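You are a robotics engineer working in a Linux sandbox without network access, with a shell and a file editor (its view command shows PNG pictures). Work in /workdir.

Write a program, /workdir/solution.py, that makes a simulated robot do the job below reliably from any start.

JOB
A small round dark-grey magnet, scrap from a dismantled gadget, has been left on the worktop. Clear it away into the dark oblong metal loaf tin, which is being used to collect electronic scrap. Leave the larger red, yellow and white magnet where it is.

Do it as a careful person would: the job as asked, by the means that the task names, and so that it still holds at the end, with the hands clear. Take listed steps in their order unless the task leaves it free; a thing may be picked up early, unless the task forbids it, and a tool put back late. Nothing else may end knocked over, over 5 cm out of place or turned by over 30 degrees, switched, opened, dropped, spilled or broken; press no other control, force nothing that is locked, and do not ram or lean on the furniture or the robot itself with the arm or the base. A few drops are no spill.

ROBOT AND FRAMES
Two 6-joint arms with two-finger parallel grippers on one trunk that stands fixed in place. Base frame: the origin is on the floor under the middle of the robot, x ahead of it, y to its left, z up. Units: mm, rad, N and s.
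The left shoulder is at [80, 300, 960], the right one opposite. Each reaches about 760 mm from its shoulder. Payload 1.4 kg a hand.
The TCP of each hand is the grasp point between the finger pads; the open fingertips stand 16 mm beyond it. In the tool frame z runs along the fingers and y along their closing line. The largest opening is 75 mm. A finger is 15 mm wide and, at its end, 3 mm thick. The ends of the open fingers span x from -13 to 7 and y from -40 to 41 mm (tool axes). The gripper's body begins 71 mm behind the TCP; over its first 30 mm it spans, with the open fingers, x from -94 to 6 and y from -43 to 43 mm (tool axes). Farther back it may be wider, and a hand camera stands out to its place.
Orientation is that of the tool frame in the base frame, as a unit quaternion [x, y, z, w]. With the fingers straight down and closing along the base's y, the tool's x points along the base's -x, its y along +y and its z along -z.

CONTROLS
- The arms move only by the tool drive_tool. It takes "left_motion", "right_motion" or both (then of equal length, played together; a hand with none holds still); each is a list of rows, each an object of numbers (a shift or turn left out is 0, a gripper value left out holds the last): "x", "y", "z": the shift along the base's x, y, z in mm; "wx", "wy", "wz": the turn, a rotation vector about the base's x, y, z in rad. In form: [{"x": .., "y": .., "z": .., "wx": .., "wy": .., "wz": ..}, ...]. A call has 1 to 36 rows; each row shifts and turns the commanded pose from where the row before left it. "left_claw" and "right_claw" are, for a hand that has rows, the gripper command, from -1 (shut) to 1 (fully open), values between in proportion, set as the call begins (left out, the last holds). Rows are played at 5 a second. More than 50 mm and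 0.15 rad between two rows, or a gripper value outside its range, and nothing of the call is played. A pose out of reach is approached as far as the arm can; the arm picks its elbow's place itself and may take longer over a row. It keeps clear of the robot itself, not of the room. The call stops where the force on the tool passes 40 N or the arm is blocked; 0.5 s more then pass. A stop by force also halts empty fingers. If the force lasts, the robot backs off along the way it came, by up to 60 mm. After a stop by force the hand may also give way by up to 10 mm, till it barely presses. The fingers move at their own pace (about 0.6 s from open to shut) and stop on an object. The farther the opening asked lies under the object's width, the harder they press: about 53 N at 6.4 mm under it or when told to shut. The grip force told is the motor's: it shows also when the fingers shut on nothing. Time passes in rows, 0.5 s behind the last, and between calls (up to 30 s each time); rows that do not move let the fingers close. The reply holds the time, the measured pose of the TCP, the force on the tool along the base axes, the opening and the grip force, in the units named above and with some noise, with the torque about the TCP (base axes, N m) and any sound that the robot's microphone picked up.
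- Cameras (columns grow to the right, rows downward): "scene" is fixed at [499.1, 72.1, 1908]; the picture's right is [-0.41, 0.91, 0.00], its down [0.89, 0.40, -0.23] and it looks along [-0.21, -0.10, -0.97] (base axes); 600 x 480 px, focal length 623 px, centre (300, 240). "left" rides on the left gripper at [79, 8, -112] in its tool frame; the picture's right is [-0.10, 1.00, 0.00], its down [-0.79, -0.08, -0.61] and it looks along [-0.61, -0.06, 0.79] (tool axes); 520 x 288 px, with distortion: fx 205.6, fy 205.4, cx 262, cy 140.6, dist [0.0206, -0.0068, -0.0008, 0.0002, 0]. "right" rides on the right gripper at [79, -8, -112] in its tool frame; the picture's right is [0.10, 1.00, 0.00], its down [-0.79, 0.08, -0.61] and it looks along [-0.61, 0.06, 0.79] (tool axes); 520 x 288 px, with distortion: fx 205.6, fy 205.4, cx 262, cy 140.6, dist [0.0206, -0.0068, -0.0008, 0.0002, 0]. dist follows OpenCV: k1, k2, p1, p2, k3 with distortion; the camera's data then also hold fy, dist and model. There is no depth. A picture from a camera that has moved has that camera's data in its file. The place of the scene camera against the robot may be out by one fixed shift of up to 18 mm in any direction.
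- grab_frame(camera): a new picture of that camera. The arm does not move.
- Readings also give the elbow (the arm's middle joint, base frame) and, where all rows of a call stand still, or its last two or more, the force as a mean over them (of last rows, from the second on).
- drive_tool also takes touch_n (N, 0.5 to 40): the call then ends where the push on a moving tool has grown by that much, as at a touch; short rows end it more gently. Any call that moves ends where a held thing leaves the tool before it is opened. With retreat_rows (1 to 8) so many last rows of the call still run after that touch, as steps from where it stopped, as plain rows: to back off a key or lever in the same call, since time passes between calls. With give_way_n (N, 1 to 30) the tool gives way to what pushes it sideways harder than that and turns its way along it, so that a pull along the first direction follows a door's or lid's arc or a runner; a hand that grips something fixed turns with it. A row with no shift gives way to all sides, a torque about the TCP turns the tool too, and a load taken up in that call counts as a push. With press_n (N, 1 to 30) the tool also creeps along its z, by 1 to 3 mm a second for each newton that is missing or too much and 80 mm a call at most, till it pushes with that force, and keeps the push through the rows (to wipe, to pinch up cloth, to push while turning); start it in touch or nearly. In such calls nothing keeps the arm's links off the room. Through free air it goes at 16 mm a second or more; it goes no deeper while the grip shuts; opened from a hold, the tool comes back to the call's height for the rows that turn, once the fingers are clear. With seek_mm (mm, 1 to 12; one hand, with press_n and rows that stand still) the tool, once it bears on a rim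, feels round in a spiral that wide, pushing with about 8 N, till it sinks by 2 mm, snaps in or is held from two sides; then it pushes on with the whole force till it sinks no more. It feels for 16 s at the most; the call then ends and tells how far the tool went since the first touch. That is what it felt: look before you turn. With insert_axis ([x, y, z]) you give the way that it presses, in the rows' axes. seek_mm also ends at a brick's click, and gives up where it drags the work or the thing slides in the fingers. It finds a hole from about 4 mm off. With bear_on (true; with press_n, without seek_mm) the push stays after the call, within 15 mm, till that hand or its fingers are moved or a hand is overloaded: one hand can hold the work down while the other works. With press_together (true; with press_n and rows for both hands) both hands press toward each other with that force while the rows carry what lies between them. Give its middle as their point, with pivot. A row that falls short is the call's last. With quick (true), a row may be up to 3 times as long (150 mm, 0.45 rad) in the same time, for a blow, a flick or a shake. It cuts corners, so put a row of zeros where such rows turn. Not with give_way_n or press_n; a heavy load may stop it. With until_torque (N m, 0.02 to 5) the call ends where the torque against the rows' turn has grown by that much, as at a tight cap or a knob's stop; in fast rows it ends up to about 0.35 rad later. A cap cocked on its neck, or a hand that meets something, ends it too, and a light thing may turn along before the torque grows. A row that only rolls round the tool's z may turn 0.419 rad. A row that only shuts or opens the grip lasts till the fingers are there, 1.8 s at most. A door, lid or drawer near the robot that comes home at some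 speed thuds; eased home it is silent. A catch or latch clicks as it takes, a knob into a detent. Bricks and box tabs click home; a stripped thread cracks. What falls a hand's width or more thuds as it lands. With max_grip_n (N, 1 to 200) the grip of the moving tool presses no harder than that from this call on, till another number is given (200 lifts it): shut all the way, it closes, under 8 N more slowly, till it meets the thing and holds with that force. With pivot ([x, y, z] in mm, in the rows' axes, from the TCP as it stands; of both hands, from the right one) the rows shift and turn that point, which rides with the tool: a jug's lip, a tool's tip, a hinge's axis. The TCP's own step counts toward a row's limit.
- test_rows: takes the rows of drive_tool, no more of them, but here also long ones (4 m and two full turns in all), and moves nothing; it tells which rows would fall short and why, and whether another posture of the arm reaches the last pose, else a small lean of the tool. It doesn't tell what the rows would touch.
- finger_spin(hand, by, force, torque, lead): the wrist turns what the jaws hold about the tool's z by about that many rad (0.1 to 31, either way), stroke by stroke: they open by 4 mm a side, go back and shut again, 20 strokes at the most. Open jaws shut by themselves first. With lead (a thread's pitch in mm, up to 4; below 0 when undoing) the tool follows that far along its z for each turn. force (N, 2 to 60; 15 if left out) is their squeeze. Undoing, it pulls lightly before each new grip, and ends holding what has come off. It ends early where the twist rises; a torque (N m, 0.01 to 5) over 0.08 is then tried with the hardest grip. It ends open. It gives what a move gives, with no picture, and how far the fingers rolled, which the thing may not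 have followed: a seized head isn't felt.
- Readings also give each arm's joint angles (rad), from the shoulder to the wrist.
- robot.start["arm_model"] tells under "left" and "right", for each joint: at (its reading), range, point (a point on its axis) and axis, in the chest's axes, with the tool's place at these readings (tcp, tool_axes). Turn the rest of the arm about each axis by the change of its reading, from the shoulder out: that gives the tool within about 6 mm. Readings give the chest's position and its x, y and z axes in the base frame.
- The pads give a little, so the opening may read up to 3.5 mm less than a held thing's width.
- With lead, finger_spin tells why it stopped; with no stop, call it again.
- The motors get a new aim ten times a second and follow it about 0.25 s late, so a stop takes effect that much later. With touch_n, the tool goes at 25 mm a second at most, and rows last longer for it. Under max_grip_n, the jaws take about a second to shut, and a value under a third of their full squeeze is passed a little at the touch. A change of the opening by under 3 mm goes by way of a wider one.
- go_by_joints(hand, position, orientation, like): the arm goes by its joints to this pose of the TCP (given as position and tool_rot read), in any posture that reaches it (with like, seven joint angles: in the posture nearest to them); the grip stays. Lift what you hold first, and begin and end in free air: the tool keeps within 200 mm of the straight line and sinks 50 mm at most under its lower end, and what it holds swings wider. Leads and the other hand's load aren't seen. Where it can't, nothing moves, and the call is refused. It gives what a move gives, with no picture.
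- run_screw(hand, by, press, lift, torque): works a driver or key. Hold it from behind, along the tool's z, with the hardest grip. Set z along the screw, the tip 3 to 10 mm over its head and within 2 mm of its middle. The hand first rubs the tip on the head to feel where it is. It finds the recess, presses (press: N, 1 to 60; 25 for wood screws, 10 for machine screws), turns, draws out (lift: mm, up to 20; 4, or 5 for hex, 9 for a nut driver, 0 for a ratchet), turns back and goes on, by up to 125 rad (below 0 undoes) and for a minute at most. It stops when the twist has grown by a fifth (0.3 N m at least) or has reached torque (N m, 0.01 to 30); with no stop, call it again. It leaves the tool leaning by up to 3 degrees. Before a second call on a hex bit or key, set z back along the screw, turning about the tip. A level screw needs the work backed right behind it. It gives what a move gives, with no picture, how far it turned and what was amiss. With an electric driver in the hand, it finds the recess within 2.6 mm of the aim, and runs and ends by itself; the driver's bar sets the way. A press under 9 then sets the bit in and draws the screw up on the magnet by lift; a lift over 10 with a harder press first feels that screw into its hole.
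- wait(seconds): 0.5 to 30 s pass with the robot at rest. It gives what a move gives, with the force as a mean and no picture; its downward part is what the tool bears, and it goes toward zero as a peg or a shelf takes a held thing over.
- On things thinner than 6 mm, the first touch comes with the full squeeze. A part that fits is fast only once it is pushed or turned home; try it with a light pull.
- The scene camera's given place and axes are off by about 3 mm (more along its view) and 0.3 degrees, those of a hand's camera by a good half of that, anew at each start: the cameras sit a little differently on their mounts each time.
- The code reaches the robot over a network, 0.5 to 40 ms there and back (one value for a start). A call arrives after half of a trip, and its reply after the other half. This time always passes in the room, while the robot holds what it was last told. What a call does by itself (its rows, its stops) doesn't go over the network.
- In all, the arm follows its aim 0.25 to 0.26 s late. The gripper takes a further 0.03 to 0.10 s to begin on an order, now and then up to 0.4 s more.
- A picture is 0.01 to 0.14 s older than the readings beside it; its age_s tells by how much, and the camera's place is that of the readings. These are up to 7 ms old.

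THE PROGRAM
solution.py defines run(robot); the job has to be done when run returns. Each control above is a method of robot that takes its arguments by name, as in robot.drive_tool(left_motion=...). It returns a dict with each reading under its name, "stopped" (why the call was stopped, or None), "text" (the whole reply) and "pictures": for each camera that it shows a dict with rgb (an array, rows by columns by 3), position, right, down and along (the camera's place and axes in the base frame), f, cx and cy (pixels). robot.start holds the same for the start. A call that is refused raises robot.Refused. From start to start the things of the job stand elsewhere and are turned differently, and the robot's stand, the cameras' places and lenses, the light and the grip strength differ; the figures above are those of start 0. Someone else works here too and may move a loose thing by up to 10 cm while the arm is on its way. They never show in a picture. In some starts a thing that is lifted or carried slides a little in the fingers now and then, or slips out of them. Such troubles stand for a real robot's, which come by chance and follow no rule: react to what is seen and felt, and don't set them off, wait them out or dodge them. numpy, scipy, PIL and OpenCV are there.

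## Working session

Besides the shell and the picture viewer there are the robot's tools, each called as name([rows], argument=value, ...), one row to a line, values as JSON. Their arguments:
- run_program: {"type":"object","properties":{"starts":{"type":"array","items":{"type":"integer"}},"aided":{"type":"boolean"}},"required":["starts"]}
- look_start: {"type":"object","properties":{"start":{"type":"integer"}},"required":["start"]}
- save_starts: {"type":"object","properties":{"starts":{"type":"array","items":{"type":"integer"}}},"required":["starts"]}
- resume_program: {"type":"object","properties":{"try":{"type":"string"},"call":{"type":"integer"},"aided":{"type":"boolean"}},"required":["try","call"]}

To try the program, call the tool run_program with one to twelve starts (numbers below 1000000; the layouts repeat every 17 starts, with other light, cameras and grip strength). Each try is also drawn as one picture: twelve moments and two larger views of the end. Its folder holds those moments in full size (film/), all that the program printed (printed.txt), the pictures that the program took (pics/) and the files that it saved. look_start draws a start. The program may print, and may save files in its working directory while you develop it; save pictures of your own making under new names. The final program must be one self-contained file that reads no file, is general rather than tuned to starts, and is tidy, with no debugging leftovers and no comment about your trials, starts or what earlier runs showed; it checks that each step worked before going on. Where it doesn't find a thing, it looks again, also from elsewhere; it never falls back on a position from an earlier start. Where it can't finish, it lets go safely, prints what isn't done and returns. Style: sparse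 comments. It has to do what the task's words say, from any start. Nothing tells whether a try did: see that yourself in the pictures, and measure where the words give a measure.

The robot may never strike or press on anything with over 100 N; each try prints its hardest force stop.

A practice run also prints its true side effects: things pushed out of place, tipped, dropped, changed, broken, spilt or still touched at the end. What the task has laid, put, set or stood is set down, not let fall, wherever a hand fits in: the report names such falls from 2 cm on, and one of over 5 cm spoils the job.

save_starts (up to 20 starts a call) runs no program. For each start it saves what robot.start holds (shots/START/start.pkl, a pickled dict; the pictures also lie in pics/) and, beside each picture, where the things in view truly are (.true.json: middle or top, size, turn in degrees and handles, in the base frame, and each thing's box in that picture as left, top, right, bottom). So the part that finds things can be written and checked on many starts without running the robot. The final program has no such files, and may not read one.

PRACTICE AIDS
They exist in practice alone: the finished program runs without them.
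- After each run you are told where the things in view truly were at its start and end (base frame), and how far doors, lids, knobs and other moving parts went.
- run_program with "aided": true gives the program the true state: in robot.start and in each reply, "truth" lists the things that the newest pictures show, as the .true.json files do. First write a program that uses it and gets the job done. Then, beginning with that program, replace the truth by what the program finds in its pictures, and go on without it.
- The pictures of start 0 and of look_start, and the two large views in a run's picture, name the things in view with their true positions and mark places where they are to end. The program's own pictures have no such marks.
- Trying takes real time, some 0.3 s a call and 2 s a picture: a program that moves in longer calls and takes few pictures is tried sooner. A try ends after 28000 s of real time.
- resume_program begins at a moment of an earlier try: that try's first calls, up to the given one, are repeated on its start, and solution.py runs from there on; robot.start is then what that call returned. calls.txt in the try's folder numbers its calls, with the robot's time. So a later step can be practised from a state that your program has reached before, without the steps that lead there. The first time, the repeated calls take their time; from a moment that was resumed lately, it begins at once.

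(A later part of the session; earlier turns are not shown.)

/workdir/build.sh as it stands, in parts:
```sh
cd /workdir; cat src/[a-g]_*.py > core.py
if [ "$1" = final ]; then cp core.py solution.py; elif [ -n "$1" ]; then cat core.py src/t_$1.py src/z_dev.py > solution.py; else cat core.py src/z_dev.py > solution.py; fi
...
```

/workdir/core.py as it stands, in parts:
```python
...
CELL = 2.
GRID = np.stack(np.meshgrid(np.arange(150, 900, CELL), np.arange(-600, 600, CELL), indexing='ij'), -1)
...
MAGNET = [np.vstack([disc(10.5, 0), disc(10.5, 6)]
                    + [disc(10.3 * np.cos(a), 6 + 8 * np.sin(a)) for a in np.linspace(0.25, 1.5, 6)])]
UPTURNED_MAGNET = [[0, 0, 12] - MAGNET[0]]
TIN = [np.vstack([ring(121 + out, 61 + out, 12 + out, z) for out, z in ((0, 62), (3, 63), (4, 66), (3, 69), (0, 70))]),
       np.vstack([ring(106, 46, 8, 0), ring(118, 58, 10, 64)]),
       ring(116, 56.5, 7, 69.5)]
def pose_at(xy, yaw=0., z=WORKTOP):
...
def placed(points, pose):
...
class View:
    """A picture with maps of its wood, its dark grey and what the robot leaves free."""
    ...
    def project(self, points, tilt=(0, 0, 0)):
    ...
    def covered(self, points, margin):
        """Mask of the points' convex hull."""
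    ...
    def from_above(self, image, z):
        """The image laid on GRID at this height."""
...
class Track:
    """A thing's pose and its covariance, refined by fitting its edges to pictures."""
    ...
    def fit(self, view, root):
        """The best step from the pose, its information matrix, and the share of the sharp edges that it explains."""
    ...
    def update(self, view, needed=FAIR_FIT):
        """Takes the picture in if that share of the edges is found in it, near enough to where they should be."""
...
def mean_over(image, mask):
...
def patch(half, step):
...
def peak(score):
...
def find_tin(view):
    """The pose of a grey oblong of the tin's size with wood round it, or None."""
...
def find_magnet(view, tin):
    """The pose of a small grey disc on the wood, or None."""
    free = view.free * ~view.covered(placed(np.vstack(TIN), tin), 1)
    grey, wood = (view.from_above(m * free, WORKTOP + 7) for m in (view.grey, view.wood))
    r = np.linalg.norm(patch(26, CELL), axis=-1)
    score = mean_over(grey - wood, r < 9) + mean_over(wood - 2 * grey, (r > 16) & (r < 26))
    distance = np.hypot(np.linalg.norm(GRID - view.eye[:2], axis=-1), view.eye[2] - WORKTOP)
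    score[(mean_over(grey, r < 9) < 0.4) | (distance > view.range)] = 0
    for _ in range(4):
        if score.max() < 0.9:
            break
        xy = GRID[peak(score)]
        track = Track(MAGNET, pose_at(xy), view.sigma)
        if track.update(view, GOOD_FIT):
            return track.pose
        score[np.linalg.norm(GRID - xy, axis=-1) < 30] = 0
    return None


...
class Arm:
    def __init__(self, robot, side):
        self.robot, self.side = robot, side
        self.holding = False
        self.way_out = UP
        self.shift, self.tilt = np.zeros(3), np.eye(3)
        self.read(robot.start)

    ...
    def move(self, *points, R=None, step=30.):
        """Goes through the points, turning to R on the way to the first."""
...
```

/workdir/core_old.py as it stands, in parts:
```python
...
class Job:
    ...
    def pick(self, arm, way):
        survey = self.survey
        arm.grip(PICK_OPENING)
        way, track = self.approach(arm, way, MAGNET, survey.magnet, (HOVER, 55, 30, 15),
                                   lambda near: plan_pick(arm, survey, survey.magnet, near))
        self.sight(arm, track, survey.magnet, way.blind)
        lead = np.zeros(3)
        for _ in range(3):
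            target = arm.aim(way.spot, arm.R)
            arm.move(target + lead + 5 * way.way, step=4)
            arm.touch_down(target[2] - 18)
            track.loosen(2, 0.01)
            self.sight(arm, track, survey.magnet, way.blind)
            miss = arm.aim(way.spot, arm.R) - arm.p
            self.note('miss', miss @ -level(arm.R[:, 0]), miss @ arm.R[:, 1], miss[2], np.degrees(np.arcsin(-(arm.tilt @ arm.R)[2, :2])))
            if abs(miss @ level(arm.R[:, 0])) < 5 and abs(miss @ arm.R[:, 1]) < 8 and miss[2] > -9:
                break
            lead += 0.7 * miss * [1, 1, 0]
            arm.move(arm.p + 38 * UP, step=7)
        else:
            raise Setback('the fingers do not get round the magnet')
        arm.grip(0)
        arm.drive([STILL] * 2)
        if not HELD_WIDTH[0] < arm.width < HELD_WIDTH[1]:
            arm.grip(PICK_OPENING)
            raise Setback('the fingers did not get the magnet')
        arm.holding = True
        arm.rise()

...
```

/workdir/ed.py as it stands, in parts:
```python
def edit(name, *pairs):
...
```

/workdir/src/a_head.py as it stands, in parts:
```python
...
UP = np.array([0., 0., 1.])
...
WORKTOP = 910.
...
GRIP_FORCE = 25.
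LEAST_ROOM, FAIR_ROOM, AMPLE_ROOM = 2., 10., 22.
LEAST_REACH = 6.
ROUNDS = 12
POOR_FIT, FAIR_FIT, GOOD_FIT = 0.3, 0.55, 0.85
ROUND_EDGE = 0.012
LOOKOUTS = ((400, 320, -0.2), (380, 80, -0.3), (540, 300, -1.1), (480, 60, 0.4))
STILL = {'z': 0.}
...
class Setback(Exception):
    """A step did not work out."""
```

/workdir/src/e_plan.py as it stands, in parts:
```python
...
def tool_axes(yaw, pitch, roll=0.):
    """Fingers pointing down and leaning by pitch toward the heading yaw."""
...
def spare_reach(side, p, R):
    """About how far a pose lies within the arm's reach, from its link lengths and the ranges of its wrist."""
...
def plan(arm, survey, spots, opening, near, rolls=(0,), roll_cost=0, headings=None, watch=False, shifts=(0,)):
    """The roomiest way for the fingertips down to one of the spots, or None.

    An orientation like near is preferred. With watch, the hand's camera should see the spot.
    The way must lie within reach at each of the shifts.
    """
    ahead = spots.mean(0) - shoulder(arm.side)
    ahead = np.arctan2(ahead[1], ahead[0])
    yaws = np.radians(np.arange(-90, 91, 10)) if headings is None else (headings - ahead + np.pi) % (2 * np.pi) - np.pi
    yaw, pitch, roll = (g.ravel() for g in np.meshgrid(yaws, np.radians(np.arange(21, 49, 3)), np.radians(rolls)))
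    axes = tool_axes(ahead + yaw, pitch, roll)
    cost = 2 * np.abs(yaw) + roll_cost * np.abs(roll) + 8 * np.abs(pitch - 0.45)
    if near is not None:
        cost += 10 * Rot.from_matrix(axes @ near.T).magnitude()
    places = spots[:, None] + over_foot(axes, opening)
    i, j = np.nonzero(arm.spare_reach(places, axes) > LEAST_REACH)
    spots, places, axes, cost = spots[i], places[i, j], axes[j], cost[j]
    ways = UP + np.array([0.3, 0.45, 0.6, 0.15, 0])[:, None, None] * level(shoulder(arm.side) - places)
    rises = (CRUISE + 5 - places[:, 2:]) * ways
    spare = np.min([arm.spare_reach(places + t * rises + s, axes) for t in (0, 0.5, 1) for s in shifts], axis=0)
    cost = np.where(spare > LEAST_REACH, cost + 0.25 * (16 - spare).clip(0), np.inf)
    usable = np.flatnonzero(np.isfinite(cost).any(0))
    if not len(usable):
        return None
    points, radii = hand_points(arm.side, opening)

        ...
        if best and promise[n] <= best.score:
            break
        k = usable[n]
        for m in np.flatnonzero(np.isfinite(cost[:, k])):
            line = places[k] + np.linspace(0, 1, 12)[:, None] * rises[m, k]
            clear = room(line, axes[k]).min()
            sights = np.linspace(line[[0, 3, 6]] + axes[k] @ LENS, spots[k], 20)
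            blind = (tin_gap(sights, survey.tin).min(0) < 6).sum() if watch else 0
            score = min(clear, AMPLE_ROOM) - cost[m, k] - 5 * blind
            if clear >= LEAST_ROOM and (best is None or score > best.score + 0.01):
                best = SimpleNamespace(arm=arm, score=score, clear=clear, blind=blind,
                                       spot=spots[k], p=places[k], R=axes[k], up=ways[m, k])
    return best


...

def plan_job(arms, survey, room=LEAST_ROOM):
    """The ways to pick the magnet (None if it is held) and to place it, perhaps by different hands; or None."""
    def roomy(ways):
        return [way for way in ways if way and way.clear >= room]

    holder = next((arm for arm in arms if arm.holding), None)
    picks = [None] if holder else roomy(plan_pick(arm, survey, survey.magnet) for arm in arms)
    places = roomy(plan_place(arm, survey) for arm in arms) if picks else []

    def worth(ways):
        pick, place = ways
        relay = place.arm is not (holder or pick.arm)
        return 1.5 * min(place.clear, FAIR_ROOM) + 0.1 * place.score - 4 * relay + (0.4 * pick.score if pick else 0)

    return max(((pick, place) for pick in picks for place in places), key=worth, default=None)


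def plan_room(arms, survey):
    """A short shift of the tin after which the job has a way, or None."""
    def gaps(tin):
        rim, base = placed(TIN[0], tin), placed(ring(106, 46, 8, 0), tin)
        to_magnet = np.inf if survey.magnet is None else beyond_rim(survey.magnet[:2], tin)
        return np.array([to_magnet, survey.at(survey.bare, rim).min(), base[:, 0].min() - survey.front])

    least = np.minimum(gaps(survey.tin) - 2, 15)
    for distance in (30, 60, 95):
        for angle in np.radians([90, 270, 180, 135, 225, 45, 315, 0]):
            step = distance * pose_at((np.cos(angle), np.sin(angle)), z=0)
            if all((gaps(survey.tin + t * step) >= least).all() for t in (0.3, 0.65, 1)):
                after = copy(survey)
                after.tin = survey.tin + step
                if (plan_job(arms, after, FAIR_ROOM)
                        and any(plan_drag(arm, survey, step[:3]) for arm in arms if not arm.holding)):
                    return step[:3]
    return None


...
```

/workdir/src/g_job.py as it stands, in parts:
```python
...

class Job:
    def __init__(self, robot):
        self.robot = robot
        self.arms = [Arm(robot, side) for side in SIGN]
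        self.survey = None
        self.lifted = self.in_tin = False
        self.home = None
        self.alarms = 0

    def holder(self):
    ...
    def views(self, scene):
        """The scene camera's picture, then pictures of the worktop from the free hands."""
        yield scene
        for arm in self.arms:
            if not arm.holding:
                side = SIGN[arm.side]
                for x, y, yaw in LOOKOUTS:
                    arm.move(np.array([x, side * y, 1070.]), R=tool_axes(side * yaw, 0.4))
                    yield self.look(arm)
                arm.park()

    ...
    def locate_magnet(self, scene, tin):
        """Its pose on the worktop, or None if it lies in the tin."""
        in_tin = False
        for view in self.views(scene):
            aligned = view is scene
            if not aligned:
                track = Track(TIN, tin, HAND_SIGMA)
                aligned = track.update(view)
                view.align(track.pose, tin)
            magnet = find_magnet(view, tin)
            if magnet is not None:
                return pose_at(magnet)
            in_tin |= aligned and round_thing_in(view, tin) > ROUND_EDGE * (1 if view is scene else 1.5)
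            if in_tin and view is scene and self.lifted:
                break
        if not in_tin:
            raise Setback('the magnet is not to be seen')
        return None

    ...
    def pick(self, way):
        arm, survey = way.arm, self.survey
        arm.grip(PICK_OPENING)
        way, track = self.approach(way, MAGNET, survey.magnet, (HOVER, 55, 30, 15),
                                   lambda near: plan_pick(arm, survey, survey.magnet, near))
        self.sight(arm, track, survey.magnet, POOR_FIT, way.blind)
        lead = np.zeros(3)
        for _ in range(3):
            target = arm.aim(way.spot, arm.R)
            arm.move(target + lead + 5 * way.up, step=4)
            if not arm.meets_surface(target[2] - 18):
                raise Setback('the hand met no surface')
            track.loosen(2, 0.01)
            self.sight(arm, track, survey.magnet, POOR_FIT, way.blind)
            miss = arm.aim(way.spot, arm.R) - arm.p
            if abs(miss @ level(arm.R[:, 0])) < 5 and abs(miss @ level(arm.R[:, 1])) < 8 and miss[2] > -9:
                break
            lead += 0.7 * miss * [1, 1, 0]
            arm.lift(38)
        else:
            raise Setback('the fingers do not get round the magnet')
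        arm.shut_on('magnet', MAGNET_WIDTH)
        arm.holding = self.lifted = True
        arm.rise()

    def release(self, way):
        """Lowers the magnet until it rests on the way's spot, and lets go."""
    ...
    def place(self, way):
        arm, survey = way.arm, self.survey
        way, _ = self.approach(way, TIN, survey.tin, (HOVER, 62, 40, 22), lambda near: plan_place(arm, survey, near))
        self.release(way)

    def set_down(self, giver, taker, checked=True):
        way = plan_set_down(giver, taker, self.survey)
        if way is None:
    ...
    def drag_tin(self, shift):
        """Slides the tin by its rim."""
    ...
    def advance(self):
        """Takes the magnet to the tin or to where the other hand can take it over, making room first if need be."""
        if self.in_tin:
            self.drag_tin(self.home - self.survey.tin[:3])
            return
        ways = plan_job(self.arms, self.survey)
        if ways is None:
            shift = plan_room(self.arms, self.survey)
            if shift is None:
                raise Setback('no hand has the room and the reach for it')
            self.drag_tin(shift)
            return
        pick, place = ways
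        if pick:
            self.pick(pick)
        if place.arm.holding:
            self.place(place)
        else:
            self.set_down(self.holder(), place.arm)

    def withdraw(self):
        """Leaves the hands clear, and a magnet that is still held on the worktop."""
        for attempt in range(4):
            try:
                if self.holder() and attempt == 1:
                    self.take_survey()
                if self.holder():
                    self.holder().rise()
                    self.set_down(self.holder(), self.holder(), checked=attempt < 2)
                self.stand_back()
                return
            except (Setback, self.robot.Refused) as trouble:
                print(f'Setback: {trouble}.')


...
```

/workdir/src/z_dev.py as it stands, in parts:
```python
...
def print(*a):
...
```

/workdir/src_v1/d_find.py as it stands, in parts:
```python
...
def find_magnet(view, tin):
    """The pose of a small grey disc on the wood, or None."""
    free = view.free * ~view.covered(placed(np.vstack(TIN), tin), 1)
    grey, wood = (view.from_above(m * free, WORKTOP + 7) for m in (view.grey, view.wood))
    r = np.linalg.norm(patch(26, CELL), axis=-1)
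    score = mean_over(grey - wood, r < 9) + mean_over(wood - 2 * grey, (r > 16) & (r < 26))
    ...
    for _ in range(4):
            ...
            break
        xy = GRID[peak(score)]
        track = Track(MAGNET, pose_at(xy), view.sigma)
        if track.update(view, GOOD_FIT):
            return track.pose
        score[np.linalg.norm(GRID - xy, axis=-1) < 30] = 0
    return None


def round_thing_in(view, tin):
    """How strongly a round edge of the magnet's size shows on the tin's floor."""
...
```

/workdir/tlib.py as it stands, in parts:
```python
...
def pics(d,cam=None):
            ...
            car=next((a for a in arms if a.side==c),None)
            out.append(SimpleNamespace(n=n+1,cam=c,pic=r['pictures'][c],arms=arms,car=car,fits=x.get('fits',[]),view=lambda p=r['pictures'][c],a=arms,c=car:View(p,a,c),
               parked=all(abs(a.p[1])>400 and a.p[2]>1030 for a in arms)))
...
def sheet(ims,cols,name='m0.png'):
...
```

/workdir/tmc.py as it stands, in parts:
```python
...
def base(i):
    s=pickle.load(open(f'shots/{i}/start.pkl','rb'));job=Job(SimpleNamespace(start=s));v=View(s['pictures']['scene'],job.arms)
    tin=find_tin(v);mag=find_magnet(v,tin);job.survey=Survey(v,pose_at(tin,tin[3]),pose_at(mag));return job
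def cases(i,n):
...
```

```bash
cd /workdir && python3 - <<'E'
from core import *
for x,y,yaw in ((400, 320, -0.2), (380, 80, -0.3),(475,280,-0.9),(465,280,-0.9),(460,270,-1.0),(440,100,0.4),(435,110,0.4),(430,110,0.35),(440,130,0.35)):
    print(x,y,yaw,[round(float(spare_reach('left',np.array([x,y,z]),tool_axes(yaw,p)))) for z in (1065.,1055.) for p in (0.45,0.5)])
E
cp -r src src_v2
python3 - <<'E'
import sys; sys.path.insert(0,'/workdir')
from ed import edit
edit('a_head.py',("LEAST_ROOM, FAIR_ROOM, AMPLE_ROOM = 2., 10., 22.\n","LEAST_ROOM, FAIR_ROOM, AMPLE_ROOM = 2., 10., 22.\nPASSABLE_SCORE, FAIR_SCORE = 0., 8.\n"),
 ("(540, 300, -1.1), (480, 60, 0.4))","(460, 275, -0.95), (435, 120, 0.35))"))
edit('e_plan.py',
 ("""    An orientation like near is preferred. With watch, the hand's camera should see the spot.
    The way must lie within reach at each of the shifts.
""","""    An orientation like near is preferred, and ways like those that have failed are shunned.
    With watch, the hand's camera should see the spot. The way must lie within reach at each of the shifts.
"""),
 ("""    ways = UP + np.array([0.3""","""    for way in arm.failed:
        cost += 4 * (np.linalg.norm(spots - way.spot, axis=-1) < 25) * ((axes * way.R).sum((1, 2)) > 2.9)
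    ways = UP + np.array([0.3"""),
 ("score = min(clear, AMPLE_ROOM) - cost[m, k] - 5 * blind","score = min(clear, AMPLE_ROOM) - cost[m, k] - 5 * blind ** 2"),
 ("def plan_job(arms, survey, room=LEAST_ROOM):","def plan_job(arms, survey, least_score):"),
 ("""    def roomy(ways):
        return [way for way in ways if way and way.clear >= room]
""","""    def usable(ways):
        return [way for way in ways if way and way.score >= least_score]
"""),
 ("else roomy(plan_pick","else usable(plan_pick"),("places = roomy(","places = usable("),
 ("plan_job(arms, after, FAIR_ROOM)","plan_job(arms, after, FAIR_SCORE)"))
edit('f_arm.py',("        self.way_out = UP\n        self.shift,","        self.way_out = UP\n        self.failed = []\n        self.shift,"))
edit('g_job.py',
 ("arm.move(np.array([x, side * y, 1070.]), R=tool_axes(side * yaw, 0.4))","arm.move(np.array([x, side * y, 1060.]), R=tool_axes(side * yaw, 0.47))"),
 ("""        ways = plan_job(self.arms, self.survey)
        if ways is None:
            shift = plan_room(self.arms, self.survey)
            if shift is None:
                raise Setback('no hand has the room and the reach for it')
            self.drag_tin(shift)
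            return
        pick, place = ways
        if pick:
            self.pick(pick)
        if place.arm.holding:
            self.place(place)
""","""        ways = plan_job(self.arms, self.survey, PASSABLE_SCORE)
        shift = None if ways else plan_room(self.arms, self.survey)
        if shift is not None:
            self.drag_tin(shift)
            return
        ways = ways or plan_job(self.arms, self.survey, -np.inf)
        if ways is None:
            raise Setback('no hand has the room and the reach for it')
        pick, place = ways
        if pick:
            attempt(self.pick, pick)
        if place.arm.holding:
            attempt(self.place, place)
"""),
 ("""class Job:
""",'''def attempt(step, way):
    """Takes the step, and notes the way if it fails."""
    try:
        step(way)
    except Setback:
        way.arm.failed.append(way)
        raise


class Job:
'''),
 ("""        for attempt in range(4):
            try:
                if self.holder() and attempt == 1:""","""        for tries in range(4):
            try:
                if self.holder() and tries == 1:"""),("checked=attempt < 2","checked=tries < 2"))
edit('d_find.py',("""    free = view.free * ~view.covered(placed(np.vstack(TIN), tin), 1)
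    grey, wood = (view.from_above(m * free, WORKTOP + 7) for m in (view.grey, view.wood))
""","""    view = copy(view)
    view.free = view.free * ~view.covered(placed(np.vstack(TIN), tin), 1)
    grey, wood = (view.from_above(m * view.free, WORKTOP + 7) for m in (view.grey, view.wood))
"""))
E
sh build.sh
cat > tmag.py <<'E'
import os
os.environ['OMP_NUM_THREADS']='1';os.environ['OPENBLAS_NUM_THREADS']='1'
from tlib import *
from multiprocessing import Pool
cv2.setNumThreads(1)
def one(d):
    out=[]
    for p in pics(d,'scene'):
        if not p.parked: continue
        v=p.view();tin=find_tin(v)
        if tin is None: out.append('notin');continue
        m=find_magnet(v,tin)
        old=[f for f in p.fits if f[0]=='mag']
        o='-' if not old else ('ok' if old[-1][1] else 'F')
        out.append('%s/%s'%('-' if m is None else '%d,%d'%tuple(m[:2]),o))
    return d+' '+' '.join(out[:6])
print('\n'.join(Pool(2).map(one,sorted(glob.glob('runs/008_*')+glob.glob('runs/012_*')),1)))
E
python3 tmag.py
```

```text
400 320 -0.2 [29, 35, 33, 38]
380 80 -0.3 [26, 32, 30, 36]
475 280 -0.9 [3, 9, 8, 13]
465 280 -0.9 [6, 11, 10, 15]
460 270 -1.0 [3, 7, 8, 12]
440 100 0.4 [-4, 3, 2, 8]
435 110 0.4 [0, 6, 6, 11]
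430 110 0.35 [4, 10, 9, 15]
440 130 0.35 [7, 13, 12, 17]
runs/008_start17 388,-55/ok -/-
runs/008_start20 524,-50/ok -/-
runs/008_start21 647,-76/ok 473,-25/ok -/F
runs/008_start23 476,-167/ok -/F
runs/008_start24 456,-117/ok -/-
runs/008_start26 519,-119/ok -/-
runs/008_start28 569,-2/ok -/-
runs/008_start29 617,-178/ok -/-
runs/008_start30 555,10/ok 428,-67/ok -/-
runs/008_start31 609,-76/ok -/F
runs/008_start32 618,-96/ok 478,-56/ok -/F
runs/008_start33 621,-57/ok 621,-57/ok -/F
runs/012_start34 385,-75/ok -/-
runs/012_start35 579,-151/ok -/F 443,-13/ok -/F
runs/012_start36 614,-169/ok -/F
runs/012_start37 532,-48/ok 532,-48/F 532,-48/F 532,-48/F 532,-47/F 532,-48/F
runs/012_start38 643,-82/ok 475,-29/ok -/-
runs/012_start39 590,-121/ok 429,-15/ok -/-
runs/012_start42 413,-196/ok -/F
runs/012_start44 478,18/ok -/-
runs/012_start46 613,-180/ok -/-
runs/012_start47 560,6/ok -/- 484,39/ok 425,-47/ok -/-
runs/012_start49 610,-103/ok 472,-66/ok 472,-66/ok -/F
runs/012_start50 624,-44/ok -/-
```

```bash
cd /workdir && cat > tmag2.py <<'E'
import os
os.environ['OMP_NUM_THREADS']='1';os.environ['OPENBLAS_NUM_THREADS']='1'
from tlib import *
from multiprocessing import Pool
cv2.setNumThreads(1)
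L=[]
_f=Track.fit
def f(self,*a):
    r=_f(self,*a)
    if self.shape is not TIN: L.append((self.pose[:2].copy(),r[2]))
    return r
Track.fit=f
def one(d):
    out=[];ims=[]
    p=[p for p in pics(d,'scene') if p.parked][-1]
    v=p.view();tin=find_tin(v);L.clear()
    m=find_magnet(v,tin)
    for xy,s in L:
        u,w=v.project(np.r_[xy,917.]).round().astype(int)
        im=np.pad(p.pic['rgb'][...,::-1],((30,30),(30,30),(0,0)))[w:w+60,u:u+60]
        im=cv2.resize(im,(150,150));cv2.putText(im,'%s %.2f'%(d[-2:],s),(3,14),0,.5,(255,255,255),1);ims.append(im)
    return d[5:]+' '+' '.join('%d,%d:%.2f'%(*xy,s) for xy,s in L),ims
R=Pool(2).map(one,sorted(glob.glob('runs/008_*')+glob.glob('runs/012_*')),1)
print('\n'.join(r[0] for r in R if r[1]))
sheet(sum((r[1] for r in R),[]),8)
E
python3 tmag2.py
```

```text
008_start21 718,-482:0.75
008_start23 660,-486:0.61
008_start31 636,-534:0.50 316,-406:0.29
008_start32 710,-484:0.50
008_start33 654,-542:0.50
012_start35 660,-486:0.62
012_start36 700,-482:0.75
012_start37 532,-48:1.00
012_start42 608,-538:0.56
012_start49 382,480:0.44
```

View /workdir/m0.png

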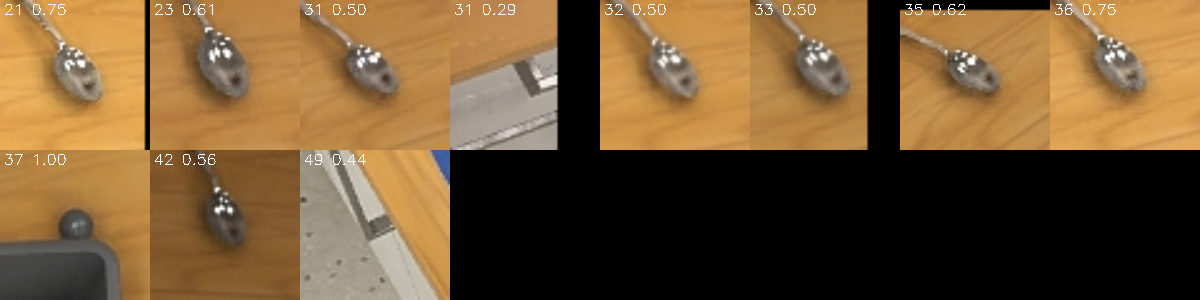

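```bash
cd /workdir && cat > tmag3.py <<'E'
import os
os.environ['OMP_NUM_THREADS']='1';os.environ['OPENBLAS_NUM_THREADS']='1'
from tlib import *
from multiprocessing import Pool
cv2.setNumThreads(1)
def cands(view,tin):
    view = copy(view)
    view.free = view.free * ~view.covered(placed(np.vstack(TIN), tin), 1)
    grey, wood = (view.from_above(m * view.free, WORKTOP + 7) for m in (view.grey, view.wood))
    free=view.from_above(view.free, WORKTOP + 7)
    r = np.linalg.norm(patch(26, CELL), axis=-1)
    score = mean_over(grey - wood, r < 9) + mean_over(wood - 2 * grey, (r > 16) & (r < 26))
    distance = np.hypot(np.linalg.norm(GRID - view.eye[:2], axis=-1), view.eye[2] - WORKTOP)
    score[(mean_over(grey, r < 9) < 0.4) | (distance > view.range)] = 0
    out=[]
    for _ in range(4):
        if score.max() < 0.9: break
        ij=peak(score);xy = GRID[ij]
        t = Track(MAGNET, pose_at(xy), view.sigma);x,inf,share=t.fit(view,np.linalg.cholesky(t.cov))
        g=(r>14)&(r<20)
        out.append((xy,score.max(),share,mean_over(grey,r<9)[ij],mean_over(wood,g)[ij]/max(mean_over(free,g)[ij],.01),mean_over(grey,g)[ij]))
        score[np.linalg.norm(GRID - xy, axis=-1) < 30] = 0
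    return out
def one(d):
    out=[]
    if d.startswith('shots'):
        s=pickle.load(open(d+'/start.pkl','rb'));V=[View(s['pictures']['scene'],Job(SimpleNamespace(start=s)).arms)]
    else: V=[p.view() for p in pics(d,'scene') if p.parked][:3]
    for v in V:
        tin=find_tin(v)
        if tin is not None: out+=cands(v,tin)
    return out
R=sum(Pool(2).map(one,sorted(glob.glob('runs/008_*')+glob.glob('runs/012_*')+glob.glob('runs/011_*')+glob.glob('shots/*')),1),[])
a=np.array([np.r_[r] for r in R]);np.set_printoptions(precision=2)
m=np.abs(a[:,1])<300
for name,k in (('magnet',m),('other',~m)):
    print(name,k.sum(),'score share core ringwood ringgrey');print(np.percentile(a[k][:,2:],[0,5,50,95,100],axis=0))
print(a[m&(a[:,3]<.9)])
E
python3 tmag3.py
```

```text
magnet 66 score share core ringwood ringgrey
[[ 1.    0.57  0.74  0.55 -0.  ]
 [ 1.52  1.    0.87  1.   -0.  ]
 [ 1.93  1.    0.96  1.    0.  ]
 [ 1.97  1.    0.99  1.    0.  ]
 [ 1.98  1.    0.99  1.    0.26]]
other 35 score share core ringwood ringgrey
[[0.92 0.29 0.6  0.24 0.01]
 [0.93 0.37 0.62 0.24 0.01]
 [1.29 0.59 0.76 0.6  0.18]
 [1.46 0.77 0.87 0.67 0.33]
 [1.46 0.79 0.87 0.68 0.33]]
[[722.   222.     1.     0.57   0.74   0.55   0.26]]
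```

```bash
cd /workdir && python3 - <<'E'
from ed import edit
edit('a_head.py',("POOR_FIT, FAIR_FIT, GOOD_FIT = 0.3, 0.55, 0.85","POOR_FIT, FAIR_FIT, GOOD_FIT, SURE_FIT = 0.3, 0.55, 0.85, 0.92"))
edit('d_find.py',("""        track = Track(MAGNET, pose_at(xy), view.sigma)
        if track.update(view, GOOD_FIT):
            return track.pose
""","""        for shape in (MAGNET, UPTURNED_MAGNET):
            track = Track(shape, pose_at(xy), view.sigma)
            if track.update(view, SURE_FIT):
                return track.pose
"""))
edit('g_job.py',("self.lifted = self.in_tin = False","self.delivered = self.in_tin = False"),
("""        in_tin = False
        for view""","""        if self.delivered and round_thing_in(scene, tin) > ROUND_EDGE:
            return None
        in_tin = False
        for view"""),
("""            if in_tin and view is scene and self.lifted:
                break
""",""),
("arm.holding = self.lifted = True","arm.holding = True"),
("""        self.release(way)

    def set_down""","""        self.release(way)
        self.delivered = True

    def set_down"""))
E
sh build.sh; python3 tmag.py | cut -c1-90; ls runs | grep -E "^0(09|10|11)" | tr '\n' ' '
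```

```text
runs/008_start17 388,-55/ok -/-
runs/008_start20 524,-50/ok -/-
runs/008_start21 647,-76/ok 473,-25/ok -/F
runs/008_start23 476,-167/ok -/F
runs/008_start24 456,-117/ok -/-
runs/008_start26 519,-119/ok -/-
runs/008_start28 569,-2/ok -/-
runs/008_start29 617,-178/ok -/-
runs/008_start30 555,10/ok 428,-67/ok -/-
runs/008_start31 609,-76/ok -/F
runs/008_start32 618,-96/ok 478,-56/ok -/F
runs/008_start33 621,-57/ok 621,-57/ok -/F
runs/012_start34 385,-75/ok -/-
runs/012_start35 579,-151/ok -/F 443,-13/ok -/F
runs/012_start36 614,-169/ok -/F
runs/012_start37 532,-48/ok 532,-48/F 532,-48/F 532,-48/F 532,-47/F 532,-48/F
runs/012_start38 643,-82/ok 475,-29/ok -/-
runs/012_start39 590,-121/ok 429,-15/ok -/-
runs/012_start42 413,-196/ok -/F
runs/012_start44 478,18/ok -/-
runs/012_start46 613,-180/ok -/-
runs/012_start47 560,6/ok -/- 484,39/ok 425,-47/ok -/-
runs/012_start49 610,-103/ok 472,-66/ok 472,-66/ok -/F
runs/012_start50 624,-44/ok -/-
009_start0 009_start1 009_start12 009_start13 009_start16 009_start4 009_start6 009_start9 010_start0 010_start1 010_start13 010_start14 010_start16 010_start4 010_start6 010_start8 011_start0 011_start13 011_start16 011_start3 011_start6 011_start7 
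```

```bash
cd /workdir && cat > tmc4.py <<'E'
from tmc import *
import time
def hard(i):
    job,cs=cases(i,int(sys.argv[1]));out=[];st=[]
    f=lambda w:'%s c%.0f s%.0f b%d'%(w.arm.side[0],w.clear,w.score,w.blind)
    w=plan_job(job.arms,job.survey,PASSABLE_SCORE);out.append(f'{i} BASE '+(f'{f(w[0])} | {f(w[1])}' if w else 'NONE'))
    for what,s in cs:
        ways=plan_job(job.arms,s,PASSABLE_SCORE)
        if ways: st.append(0);continue
        t=time.time();sh=plan_room(job.arms,s);ways=plan_job(job.arms,s,-np.inf)
        st.append(1 if sh is not None else 2 if ways else 3)
        if sh is None: out.append(f'   {what} {s.tin[:2].round()} {s.magnet[:2].round()} '+(f'{f(ways[0])} | {f(ways[1])}' if ways else 'NONE')+f' t{time.time()-t:.1f}')
    return out,st
if __name__=='__main__':
    R=Pool(2).map(hard,range(17),1)
    print('\n'.join(sum((r[0] for r in R),[])));print(np.bincount(sum((r[1] for r in R),[])))
E
time python3 tmc4.py 10
```

```text
0 BASE r c26 s22 b0 | r c18 s15 b0
1 BASE r c23 s22 b0 | r c10 s8 b0
2 BASE r c22 s17 b0 | r c10 s5 b0
3 BASE r c25 s18 b0 | r c13 s7 b0
4 BASE r c30 s20 b0 | l c19 s18 b0
5 BASE r c41 s21 b0 | r c14 s6 b0
6 BASE r c23 s18 b0 | r c18 s11 b0
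7 BASE l c39 s21 b0 | l c17 s13 b0
8 BASE r c66 s22 b0 | r c16 s9 b0
9 BASE r c23 s21 b0 | r c16 s11 b0
10 BASE l c49 s22 b0 | l c19 s14 b0
11 BASE r c27 s20 b0 | r c16 s9 b0
12 BASE r c31 s21 b0 | r c19 s17 b0
13 BASE r c18 s14 b0 | l c19 s14 b0
14 BASE r c38 s20 b0 | r c12 s7 b0
   magnet [463. 158.] [644.  14.] NONE t0.6
15 BASE r c46 s21 b0 | l c19 s18 b0
   magnet [513. 172.] [ 702. -121.] NONE t0.2
16 BASE r c14 s11 b0 | r c19 s18 b0
   magnet [460.  70.] [697. -18.] NONE t0.3
[156  11   0   3]
real	4m43.165s
user	8m25.565s
sys	0m13.607s
```

resume_program(try="012_start37", call=19)

```text
start 37: the program ran to its end; ended at 199 s after 111 calls; force stops 0; side effects: loaf tin was pushed out of place; picture: runs/016_start37/film.png
truly, at the start (base frame, mm): fridge magnet middle [529.0, -52.0, 916.0], turned -175.0 degrees; loaf tin middle [485.0, 127.0, 945.0], turned -108.0 degrees; fridge magnet middle [550.0, -280.0, 916.0], turned -180.0 degrees; dish cloth middle [549.0, 459.0, 911.0]; sponge middle [710.0, 160.0, 926.0]; coaster middle [710.0, -370.0, 913.0], turned -180.0 degrees
truly, at the end (base frame, mm): fridge magnet middle [463.0, 18.0, 920.0], turned 90.0 degrees; loaf tin middle [459.0, 59.0, 945.0], turned -102.0 degrees; dish cloth middle [549.0, 459.0, 911.0]; fridge magnet middle [550.0, -280.0, 916.0], turned -180.0 degrees
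Done: the small magnet lies in the tin.
```

```bash
cd /workdir && grep -vE "fit |^  [0-9]+ " runs/016_start37/out.txt | cut -c1-140 | grep -v None | tail -40; grep -E "^  [0-9]+ " runs/016_start37/out.txt | grep -E "reach|sound|heard|stop" | cut -c1-200
```

```text
   plan right pick clear 11.91 score 6.71 blind 0 [532.8 -48.  910. ] yaw/pitch/roll [88.1 48.  -0. ] lean 0.45
   plan left pick clear 3.08 score -44.57 blind 3 [532.8 -48.  910. ] yaw/pitch/roll [-36.4  33.    0. ] lean 0.60
   plan right pick clear 13.42 score 8.22 blind 0 [532.8 -48.  910. ] yaw/pitch/roll [88.1 48.  -0. ] lean 0.45
   plan left place clear 17.94 score 17.07 blind 0 [444.2  41.6 914. ] yaw/pitch/roll [-8.4 27.  -0. ] lean 0.30
   plan right place clear 17.77 score 14.02 blind 0 [452.2  50.1 914. ] yaw/pitch/roll [-14.3  36.   -0. ] lean 0.60
   plan left drag clear 18.00 score 13.69 blind 0 [390.6   6.2 958. ] yaw/pitch/roll [-102.4   36.     0. ] lean 0.15
   plan left drag clear 18.00 score 17.24 blind 0 [509.4 182.8 958. ] yaw/pitch/roll [-12.4  27.   -0. ] lean 0.30
   plan left drag clear 18.00 score 13.69 blind 0 [390.6   6.2 958. ] yaw/pitch/roll [-102.4   36.     0. ] lean 0.15
   plan left drag clear 18.00 score 17.24 blind 0 [509.4 182.8 958. ] yaw/pitch/roll [-12.4  27.   -0. ] lean 0.30
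   plan right drag clear 18.00 score 16.61 blind 0 [399.2  45.3 958. ] yaw/pitch/roll [77.6 27.  -0. ] lean 0.30
   plan right drag clear 18.00 score 15.49 blind 0 [439.  -43.4 958. ] yaw/pitch/roll [-12.4  30.   -0. ] lean 0.30
NOTE miss [-0.1  0.1  0.1] pitch/roll [27.8  0. ] w 43.90
   plan right pick clear 5.21 score -7.14 blind 0 [532.7 -48.  910. ] yaw/pitch/roll [ 57.1  47.  -10. ] lean 0.15
   plan left pick clear 3.08 score -43.00 blind 3 [532.7 -48.  910. ] yaw/pitch/roll [-36.4  33.   -0. ] lean 0.60
   plan right pick clear 21.31 score 16.53 blind 0 [532.7 -48.  910. ] yaw/pitch/roll [88.1 45.  -0. ] lean 0.60
   plan left place clear 18.41 score 17.54 blind 0 [457.7  87.4 914. ] yaw/pitch/roll [-6.1 27.   0. ] lean 0.30
   plan right place clear 17.33 score 14.40 blind 0 [460.3  66.7 914. ] yaw/pitch/roll [-3.6 33.  -0. ] lean 0.60
   plan left drag clear 18.00 score 15.39 blind 0 [378.8   9.7 958. ] yaw/pitch/roll [-99.4  27.   -0. ] lean 0.15
   plan left drag clear 18.00 score 17.13 blind 0 [488.2 192.2 958. ] yaw/pitch/roll [-9.4 27.  -0. ] lean 0.30
   plan left drag clear 18.00 score 15.39 blind 0 [378.8   9.7 958. ] yaw/pitch/roll [-99.4  27.   -0. ] lean 0.15
   plan left drag clear 18.00 score 17.13 blind 0 [488.2 192.2 958. ] yaw/pitch/roll [-9.4 27.  -0. ] lean 0.30
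   plan right drag clear 18.00 score 16.44 blind 0 [382.1  29.4 958. ] yaw/pitch/roll [80.6 27.  -0. ] lean 0.30
   plan right drag clear 18.00 score 15.12 blind 0 [449.5 -40.6 958. ] yaw/pitch/roll [-9.4 33.  -0. ] lean 0.30
NOTE miss [-0.7 -0.1  0.4] pitch/roll [27.7 -0.1] w 43.90
   plan right pick clear 14.22 score 9.02 blind 0 [532.8 -48.  910. ] yaw/pitch/roll [88.1 48.  -0. ] lean 0.45
   plan left place clear 18.61 score 17.74 blind 0 [466.4 117.5 914. ] yaw/pitch/roll [-7.1 27.  -0. ] lean 0.30
   plan right place clear 17.41 score 14.66 blind 0 [461.9  57.4 914. ] yaw/pitch/roll [-4.4 33.  -0. ] lean 0.60
NOTE miss [-0.2 -1.  -3.3] pitch/roll [47.9 -0.4] w 44.50
NOTE rest [ 1.4  0.2 -8.4] pitch/roll [32.9 -0.8] w 19.40
   round 0.0394
   plan left drag clear 17.67 score 14.54 blind 0 [380.1  31.2 958. ] yaw/pitch/roll [-100.   30.   -0.] lean 0.30
   plan left drag clear 18.00 score 17.23 blind 0 [491.2 212.7 958. ] yaw/pitch/roll [-10.  27.  -0.] lean 0.30
   plan right drag clear 18.00 score 16.63 blind 0 [390.5  90.3 958. ] yaw/pitch/roll [80. 27. -0.] lean 0.45
   plan right drag clear 18.00 score 15.89 blind 0 [430.6 -16.3 958. ] yaw/pitch/roll [-10.  27.  -0.] lean 0.30
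NOTE miss [-1.   1.   0.1] pitch/roll [27.3 -0.2] w 44.20
   round 0.0367
## Done: the small magnet lies in the tin.
```

run_program(starts=[51,52,53,54,55,56,57,58,59,60,61,62])

```text
start 51: the program ran to its end; ended at 66 s after 51 calls; force stops 0; side effects: none; picture: runs/017_start51/film.png
truly, at the start (base frame, mm): fridge magnet middle [388.0, -70.0, 916.0], turned 9.0 degrees; loaf tin middle [389.0, 141.0, 945.0], turned 90.0 degrees; dish cloth middle [499.0, 509.0, 911.0]; fridge magnet middle [500.0, -230.0, 916.0], turned -180.0 degrees; sponge middle [660.0, 210.0, 926.0]; left top drawer middle [522.0, -585.0, 761.0], slid to 0.0 (shut 0.0, open 420.0)
truly, at the end (base frame, mm): fridge magnet middle [410.0, 103.0, 920.0], turned -23.0 degrees; loaf tin middle [391.0, 140.0, 945.0], turned 90.0 degrees; dish cloth middle [499.0, 509.0, 911.0]; fridge magnet middle [500.0, -230.0, 916.0], turned -180.0 degrees; teaspoon middle [660.0, -480.0, 917.0], turned -165.0 degrees; left top drawer middle [522.0, -585.0, 761.0], slid to 0.0 (shut 0.0, open 420.0); coaster middle [660.0, -320.0, 913.0], turned -180.0 degrees
truly, parts that move: left top drawer slides from 0 (shut) to 420 (open) mm: 0 at the start, 0 to 0 on the way, 0 at the end
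Done: the small magnet lies in the tin.

start 52: the program ran to its end; ended at 92 s after 61 calls; force stops 0; side effects: none; picture: runs/017_start52/film.png
truly, at the start (base frame, mm): fridge magnet middle [582.0, -154.0, 916.0], turned 1.0 degrees; loaf tin middle [475.0, 152.0, 945.0], turned 68.0 degrees; fridge magnet middle [550.0, -230.0, 916.0], turned -180.0 degrees; dish cloth middle [549.0, 509.0, 911.0]; coaster middle [710.0, -320.0, 913.0], turned -180.0 degrees; sponge middle [710.0, 210.0, 926.0]; left top drawer middle [572.0, -585.0, 761.0], slid to 0.0 (shut 0.0, open 420.0)
truly, at the end (base frame, mm): fridge magnet middle [458.0, 110.0, 920.0], turned 57.0 degrees; loaf tin middle [475.0, 152.0, 945.0], turned 68.0 degrees; dish cloth middle [549.0, 509.0, 911.0]; fridge magnet middle [550.0, -230.0, 916.0], turned -180.0 degrees
truly, parts that move: left top drawer slides from 0 (shut) to 420 (open) mm: 0 at the start, 0 to 0 on the way, 0 at the end
Setback: something on the worktop has been moved.
Done: the small magnet lies in the tin.

start 53: the program ran to its end; ended at 80 s after 55 calls; force stops 0; side effects: none; picture: runs/017_start53/film.png
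truly, at the start (base frame, mm): fridge magnet middle [621.0, -175.0, 916.0], turned 103.0 degrees; loaf tin middle [532.0, 103.0, 945.0], turned 78.0 degrees; fridge magnet middle [600.0, -230.0, 916.0], turned -180.0 degrees; dish cloth middle [599.0, 509.0, 911.0]; left top drawer middle [622.0, -585.0, 761.0], slid to 0.0 (shut 0.0, open 420.0)
truly, at the end (base frame, mm): fridge magnet middle [544.0, 65.0, 920.0], turned 40.0 degrees; loaf tin middle [531.0, 102.0, 945.0], turned 78.0 degrees; dish cloth middle [599.0, 509.0, 911.0]; fridge magnet middle [600.0, -230.0, 916.0], turned -180.0 degrees
truly, parts that move: left top drawer slides from 0 (shut) to 420 (open) mm: 0 at the start, 0 to 0 on the way, 0 at the end
Done: the small magnet lies in the tin.

start 54: the program ran to its end; ended at 83 s after 56 calls; force stops 0; side effects: none; picture: runs/017_start54/film.png
truly, at the start (base frame, mm): fridge magnet middle [529.0, -52.0, 916.0], turned -175.0 degrees; loaf tin middle [485.0, 127.0, 945.0], turned -108.0 degrees; fridge magnet middle [550.0, -280.0, 916.0], turned -180.0 degrees; dish cloth middle [549.0, 459.0, 911.0]; sponge middle [710.0, 160.0, 926.0]; coaster middle [710.0, -370.0, 913.0], turned -180.0 degrees
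truly, at the end (base frame, mm): fridge magnet middle [493.0, 94.0, 920.0], turned 103.0 degrees; loaf tin middle [485.0, 127.0, 945.0], turned -108.0 degrees; dish cloth middle [549.0, 459.0, 911.0]; fridge magnet middle [550.0, -280.0, 916.0], turned -180.0 degrees
Done: the small magnet lies in the tin.

start 55: the program ran to its end; ended at 130 s after 95 calls; force stops 0; side effects: none; picture: runs/017_start55/film.png
truly, at the start (base frame, mm): fridge magnet middle [646.0, -82.0, 916.0], turned -137.0 degrees; loaf tin middle [553.0, 211.0, 945.0], turned -85.0 degrees; fridge magnet middle [600.0, -230.0, 916.0], turned -180.0 degrees; dish cloth middle [599.0, 509.0, 911.0]; left top drawer middle [622.0, -585.0, 761.0], slid to 0.0 (shut 0.0, open 420.0)
truly, at the end (base frame, mm): fridge magnet middle [568.0, 221.0, 920.0], turned -84.0 degrees; loaf tin middle [553.0, 211.0, 945.0], turned -85.0 degrees; dish cloth middle [599.0, 509.0, 911.0]; fridge magnet middle [600.0, -230.0, 916.0], turned -180.0 degrees
truly, parts that move: left top drawer slides from 0 (shut) to 420 (open) mm: 0 at the start, 0 to 0 on the way, 0 at the end; kitchen scale tare button slides from 0 (shut) to 2 (open) mm: -0 at the start, -0 to -0 on the way, -0 at the end; pantry cupboard door turns from 0 (shut) to 100 (open) degrees: 0 at the start, 0 to 0 on the way, 0 at the end
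Done: the small magnet lies in the tin.

start 56: the program ran to its end; ended at 81 s after 55 calls; force stops 0; side effects: none; picture: runs/017_start56/film.png
truly, at the start (base frame, mm): fridge magnet middle [592.0, -130.0, 916.0], turned 124.0 degrees; loaf tin middle [459.0, 174.0, 945.0], turned 20.0 degrees; fridge magnet middle [550.0, -230.0, 916.0], turned -180.0 degrees; dish cloth middle [549.0, 509.0, 911.0]; coaster middle [710.0, -320.0, 913.0], turned -180.0 degrees
truly, at the end (base frame, mm): fridge magnet middle [426.0, 185.0, 920.0], turned -167.0 degrees; loaf tin middle [458.0, 173.0, 945.0], turned 20.0 degrees; dish cloth middle [549.0, 509.0, 911.0]; fridge magnet middle [550.0, -230.0, 916.0], turned -180.0 degrees
truly, parts that move: kitchen scale tare button slides from 0 (shut) to 2 (open) mm: -0 at the start, -0 to -0 on the way, -0 at the end
Done: the small magnet lies in the tin.

start 57: the program ran to its end; ended at 81 s after 54 calls; force stops 0; side effects: none; picture: runs/017_start57/film.png
truly, at the start (base frame, mm): fridge magnet middle [473.0, -171.0, 916.0], turned -31.0 degrees; loaf tin middle [514.0, -32.0, 945.0], turned 18.0 degrees; fridge magnet middle [550.0, -230.0, 916.0], turned -180.0 degrees; dish cloth middle [549.0, 509.0, 911.0]; sponge middle [710.0, 210.0, 926.0]; coaster middle [710.0, -320.0, 913.0], turned -180.0 degrees
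truly, at the end (base frame, mm): fridge magnet middle [490.0, -27.0, 920.0], turned -8.0 degrees; loaf tin middle [514.0, -32.0, 945.0], turned 18.0 degrees; dish cloth middle [549.0, 509.0, 911.0]; fridge magnet middle [550.0, -230.0, 916.0], turned -180.0 degrees; teaspoon middle [710.0, -480.0, 917.0], turned -165.0 degrees
Done: the small magnet lies in the tin.

start 58: the program ran to its end; ended at 76 s after 53 calls; force stops 0; side effects: none; picture: runs/017_start58/film.png
truly, at the start (base frame, mm): fridge magnet middle [460.0, -119.0, 916.0], turned -177.0 degrees; loaf tin middle [593.0, 35.0, 945.0], turned 99.0 degrees; fridge magnet middle [600.0, -230.0, 916.0], turned -180.0 degrees; dish cloth middle [599.0, 509.0, 911.0]; left top drawer middle [622.0, -585.0, 761.0], slid to 0.0 (shut 0.0, open 420.0)
truly, at the end (base frame, mm): fridge magnet middle [608.0, 80.0, 920.0], turned -126.0 degrees; loaf tin middle [592.0, 35.0, 945.0], turned 99.0 degrees; dish cloth middle [599.0, 509.0, 911.0]; fridge magnet middle [600.0, -230.0, 916.0], turned -180.0 degrees
truly, parts that move: left top drawer slides from 0 (shut) to 420 (open) mm: 0 at the start, 0 to 0 on the way, 0 at the end
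Done: the small magnet lies in the tin.

start 59: the program ran to its end; ended at 65 s after 50 calls; force stops 0; side effects: none; picture: runs/017_start59/film.png
truly, at the start (base frame, mm): fridge magnet middle [412.0, -200.0, 916.0], turned 46.0 degrees; loaf tin middle [574.0, 15.0, 945.0], turned 2.0 degrees; dish cloth middle [499.0, 459.0, 911.0]; fridge magnet middle [500.0, -280.0, 916.0], turned -180.0 degrees; sponge middle [660.0, 160.0, 926.0]; teaspoon middle [660.0, -530.0, 917.0], turned -165.0 degrees; left top drawer middle [522.0, -635.0, 761.0], slid to 0.0 (shut 0.0, open 420.0); coaster middle [660.0, -370.0, 913.0], turned -180.0 degrees
truly, at the end (base frame, mm): fridge magnet middle [543.0, 37.0, 920.0], turned 106.0 degrees; loaf tin middle [573.0, 15.0, 945.0], turned 2.0 degrees; dish cloth middle [499.0, 459.0, 911.0]; fridge magnet middle [500.0, -280.0, 916.0], turned -180.0 degrees; teaspoon middle [660.0, -530.0, 917.0], turned -165.0 degrees; coaster middle [660.0, -370.0, 913.0], turned -180.0 degrees; left top drawer middle [522.0, -635.0, 761.0], slid to 0.0 (shut 0.0, open 420.0)
truly, parts that move: left top drawer slides from 0 (shut) to 420 (open) mm: 0 at the start, 0 to 0 on the way, 0 at the end
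Done: the small magnet lies in the tin.

start 60: the program ran to its end; ended at 77 s after 55 calls; force stops 0; side effects: none; picture: runs/017_start60/film.png
truly, at the start (base frame, mm): fridge magnet middle [521.0, -119.0, 916.0], turned -169.0 degrees; loaf tin middle [512.0, 90.0, 945.0], turned -110.0 degrees; fridge magnet middle [600.0, -180.0, 916.0], turned -180.0 degrees; dish cloth middle [599.0, 559.0, 911.0]; left top drawer middle [622.0, -535.0, 761.0], slid to 0.0 (shut 0.0, open 420.0)
truly, at the end (base frame, mm): fridge magnet middle [524.0, 54.0, 920.0], turned 119.0 degrees; loaf tin middle [511.0, 89.0, 945.0], turned -110.0 degrees; dish cloth middle [599.0, 559.0, 911.0]; fridge magnet middle [600.0, -180.0, 916.0], turned -180.0 degrees
truly, parts that move: left top drawer slides from 0 (shut) to 420 (open) mm: 0 at the start, 0 to 0 on the way, 0 at the end
Done: the small magnet lies in the tin.

start 61: the program ran to its end; ended at 63 s after 50 calls; force stops 0; side effects: none; picture: runs/017_start61/film.png
truly, at the start (base frame, mm): fridge magnet middle [478.0, 22.0, 916.0], turned 112.0 degrees; loaf tin middle [400.0, 238.0, 945.0], turned 0.0 degrees; fridge magnet middle [500.0, -180.0, 916.0], turned -180.0 degrees; dish cloth middle [499.0, 559.0, 911.0]; coaster middle [660.0, -270.0, 913.0], turned -180.0 degrees; left top drawer middle [522.0, -535.0, 761.0], slid to 0.0 (shut 0.0, open 420.0)
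truly, at the end (base frame, mm): fridge magnet middle [363.0, 216.0, 920.0], turned 66.0 degrees; loaf tin middle [399.0, 239.0, 945.0], turned 0.0 degrees; dish cloth middle [499.0, 559.0, 911.0]; fridge magnet middle [500.0, -180.0, 916.0], turned -180.0 degrees; teaspoon middle [660.0, -430.0, 917.0], turned -165.0 degrees; left top drawer middle [522.0, -535.0, 761.0], slid to 0.0 (shut 0.0, open 420.0); sponge middle [660.0, 260.0, 926.0]
truly, parts that move: left top drawer slides from 0 (shut) to 420 (open) mm: 0 at the start, 0 to 0 on the way, 0 at the end
Done: the small magnet lies in the tin.

start 62: the program ran to its end; ended at 81 s after 56 calls; force stops 0; side effects: none; picture: runs/017_start62/film.png
truly, at the start (base frame, mm): fridge magnet middle [577.0, -4.0, 916.0], turned -141.0 degrees; loaf tin middle [479.0, 145.0, 945.0], turned -4.0 degrees; fridge magnet middle [550.0, -230.0, 916.0], turned -180.0 degrees; dish cloth middle [549.0, 509.0, 911.0]
truly, at the end (base frame, mm): fridge magnet middle [453.0, 168.0, 920.0], turned -95.0 degrees; loaf tin middle [478.0, 144.0, 945.0], turned -3.0 degrees; dish cloth middle [549.0, 509.0, 911.0]; fridge magnet middle [550.0, -230.0, 916.0], turned -180.0 degrees
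Done: the small magnet lies in the tin.
```

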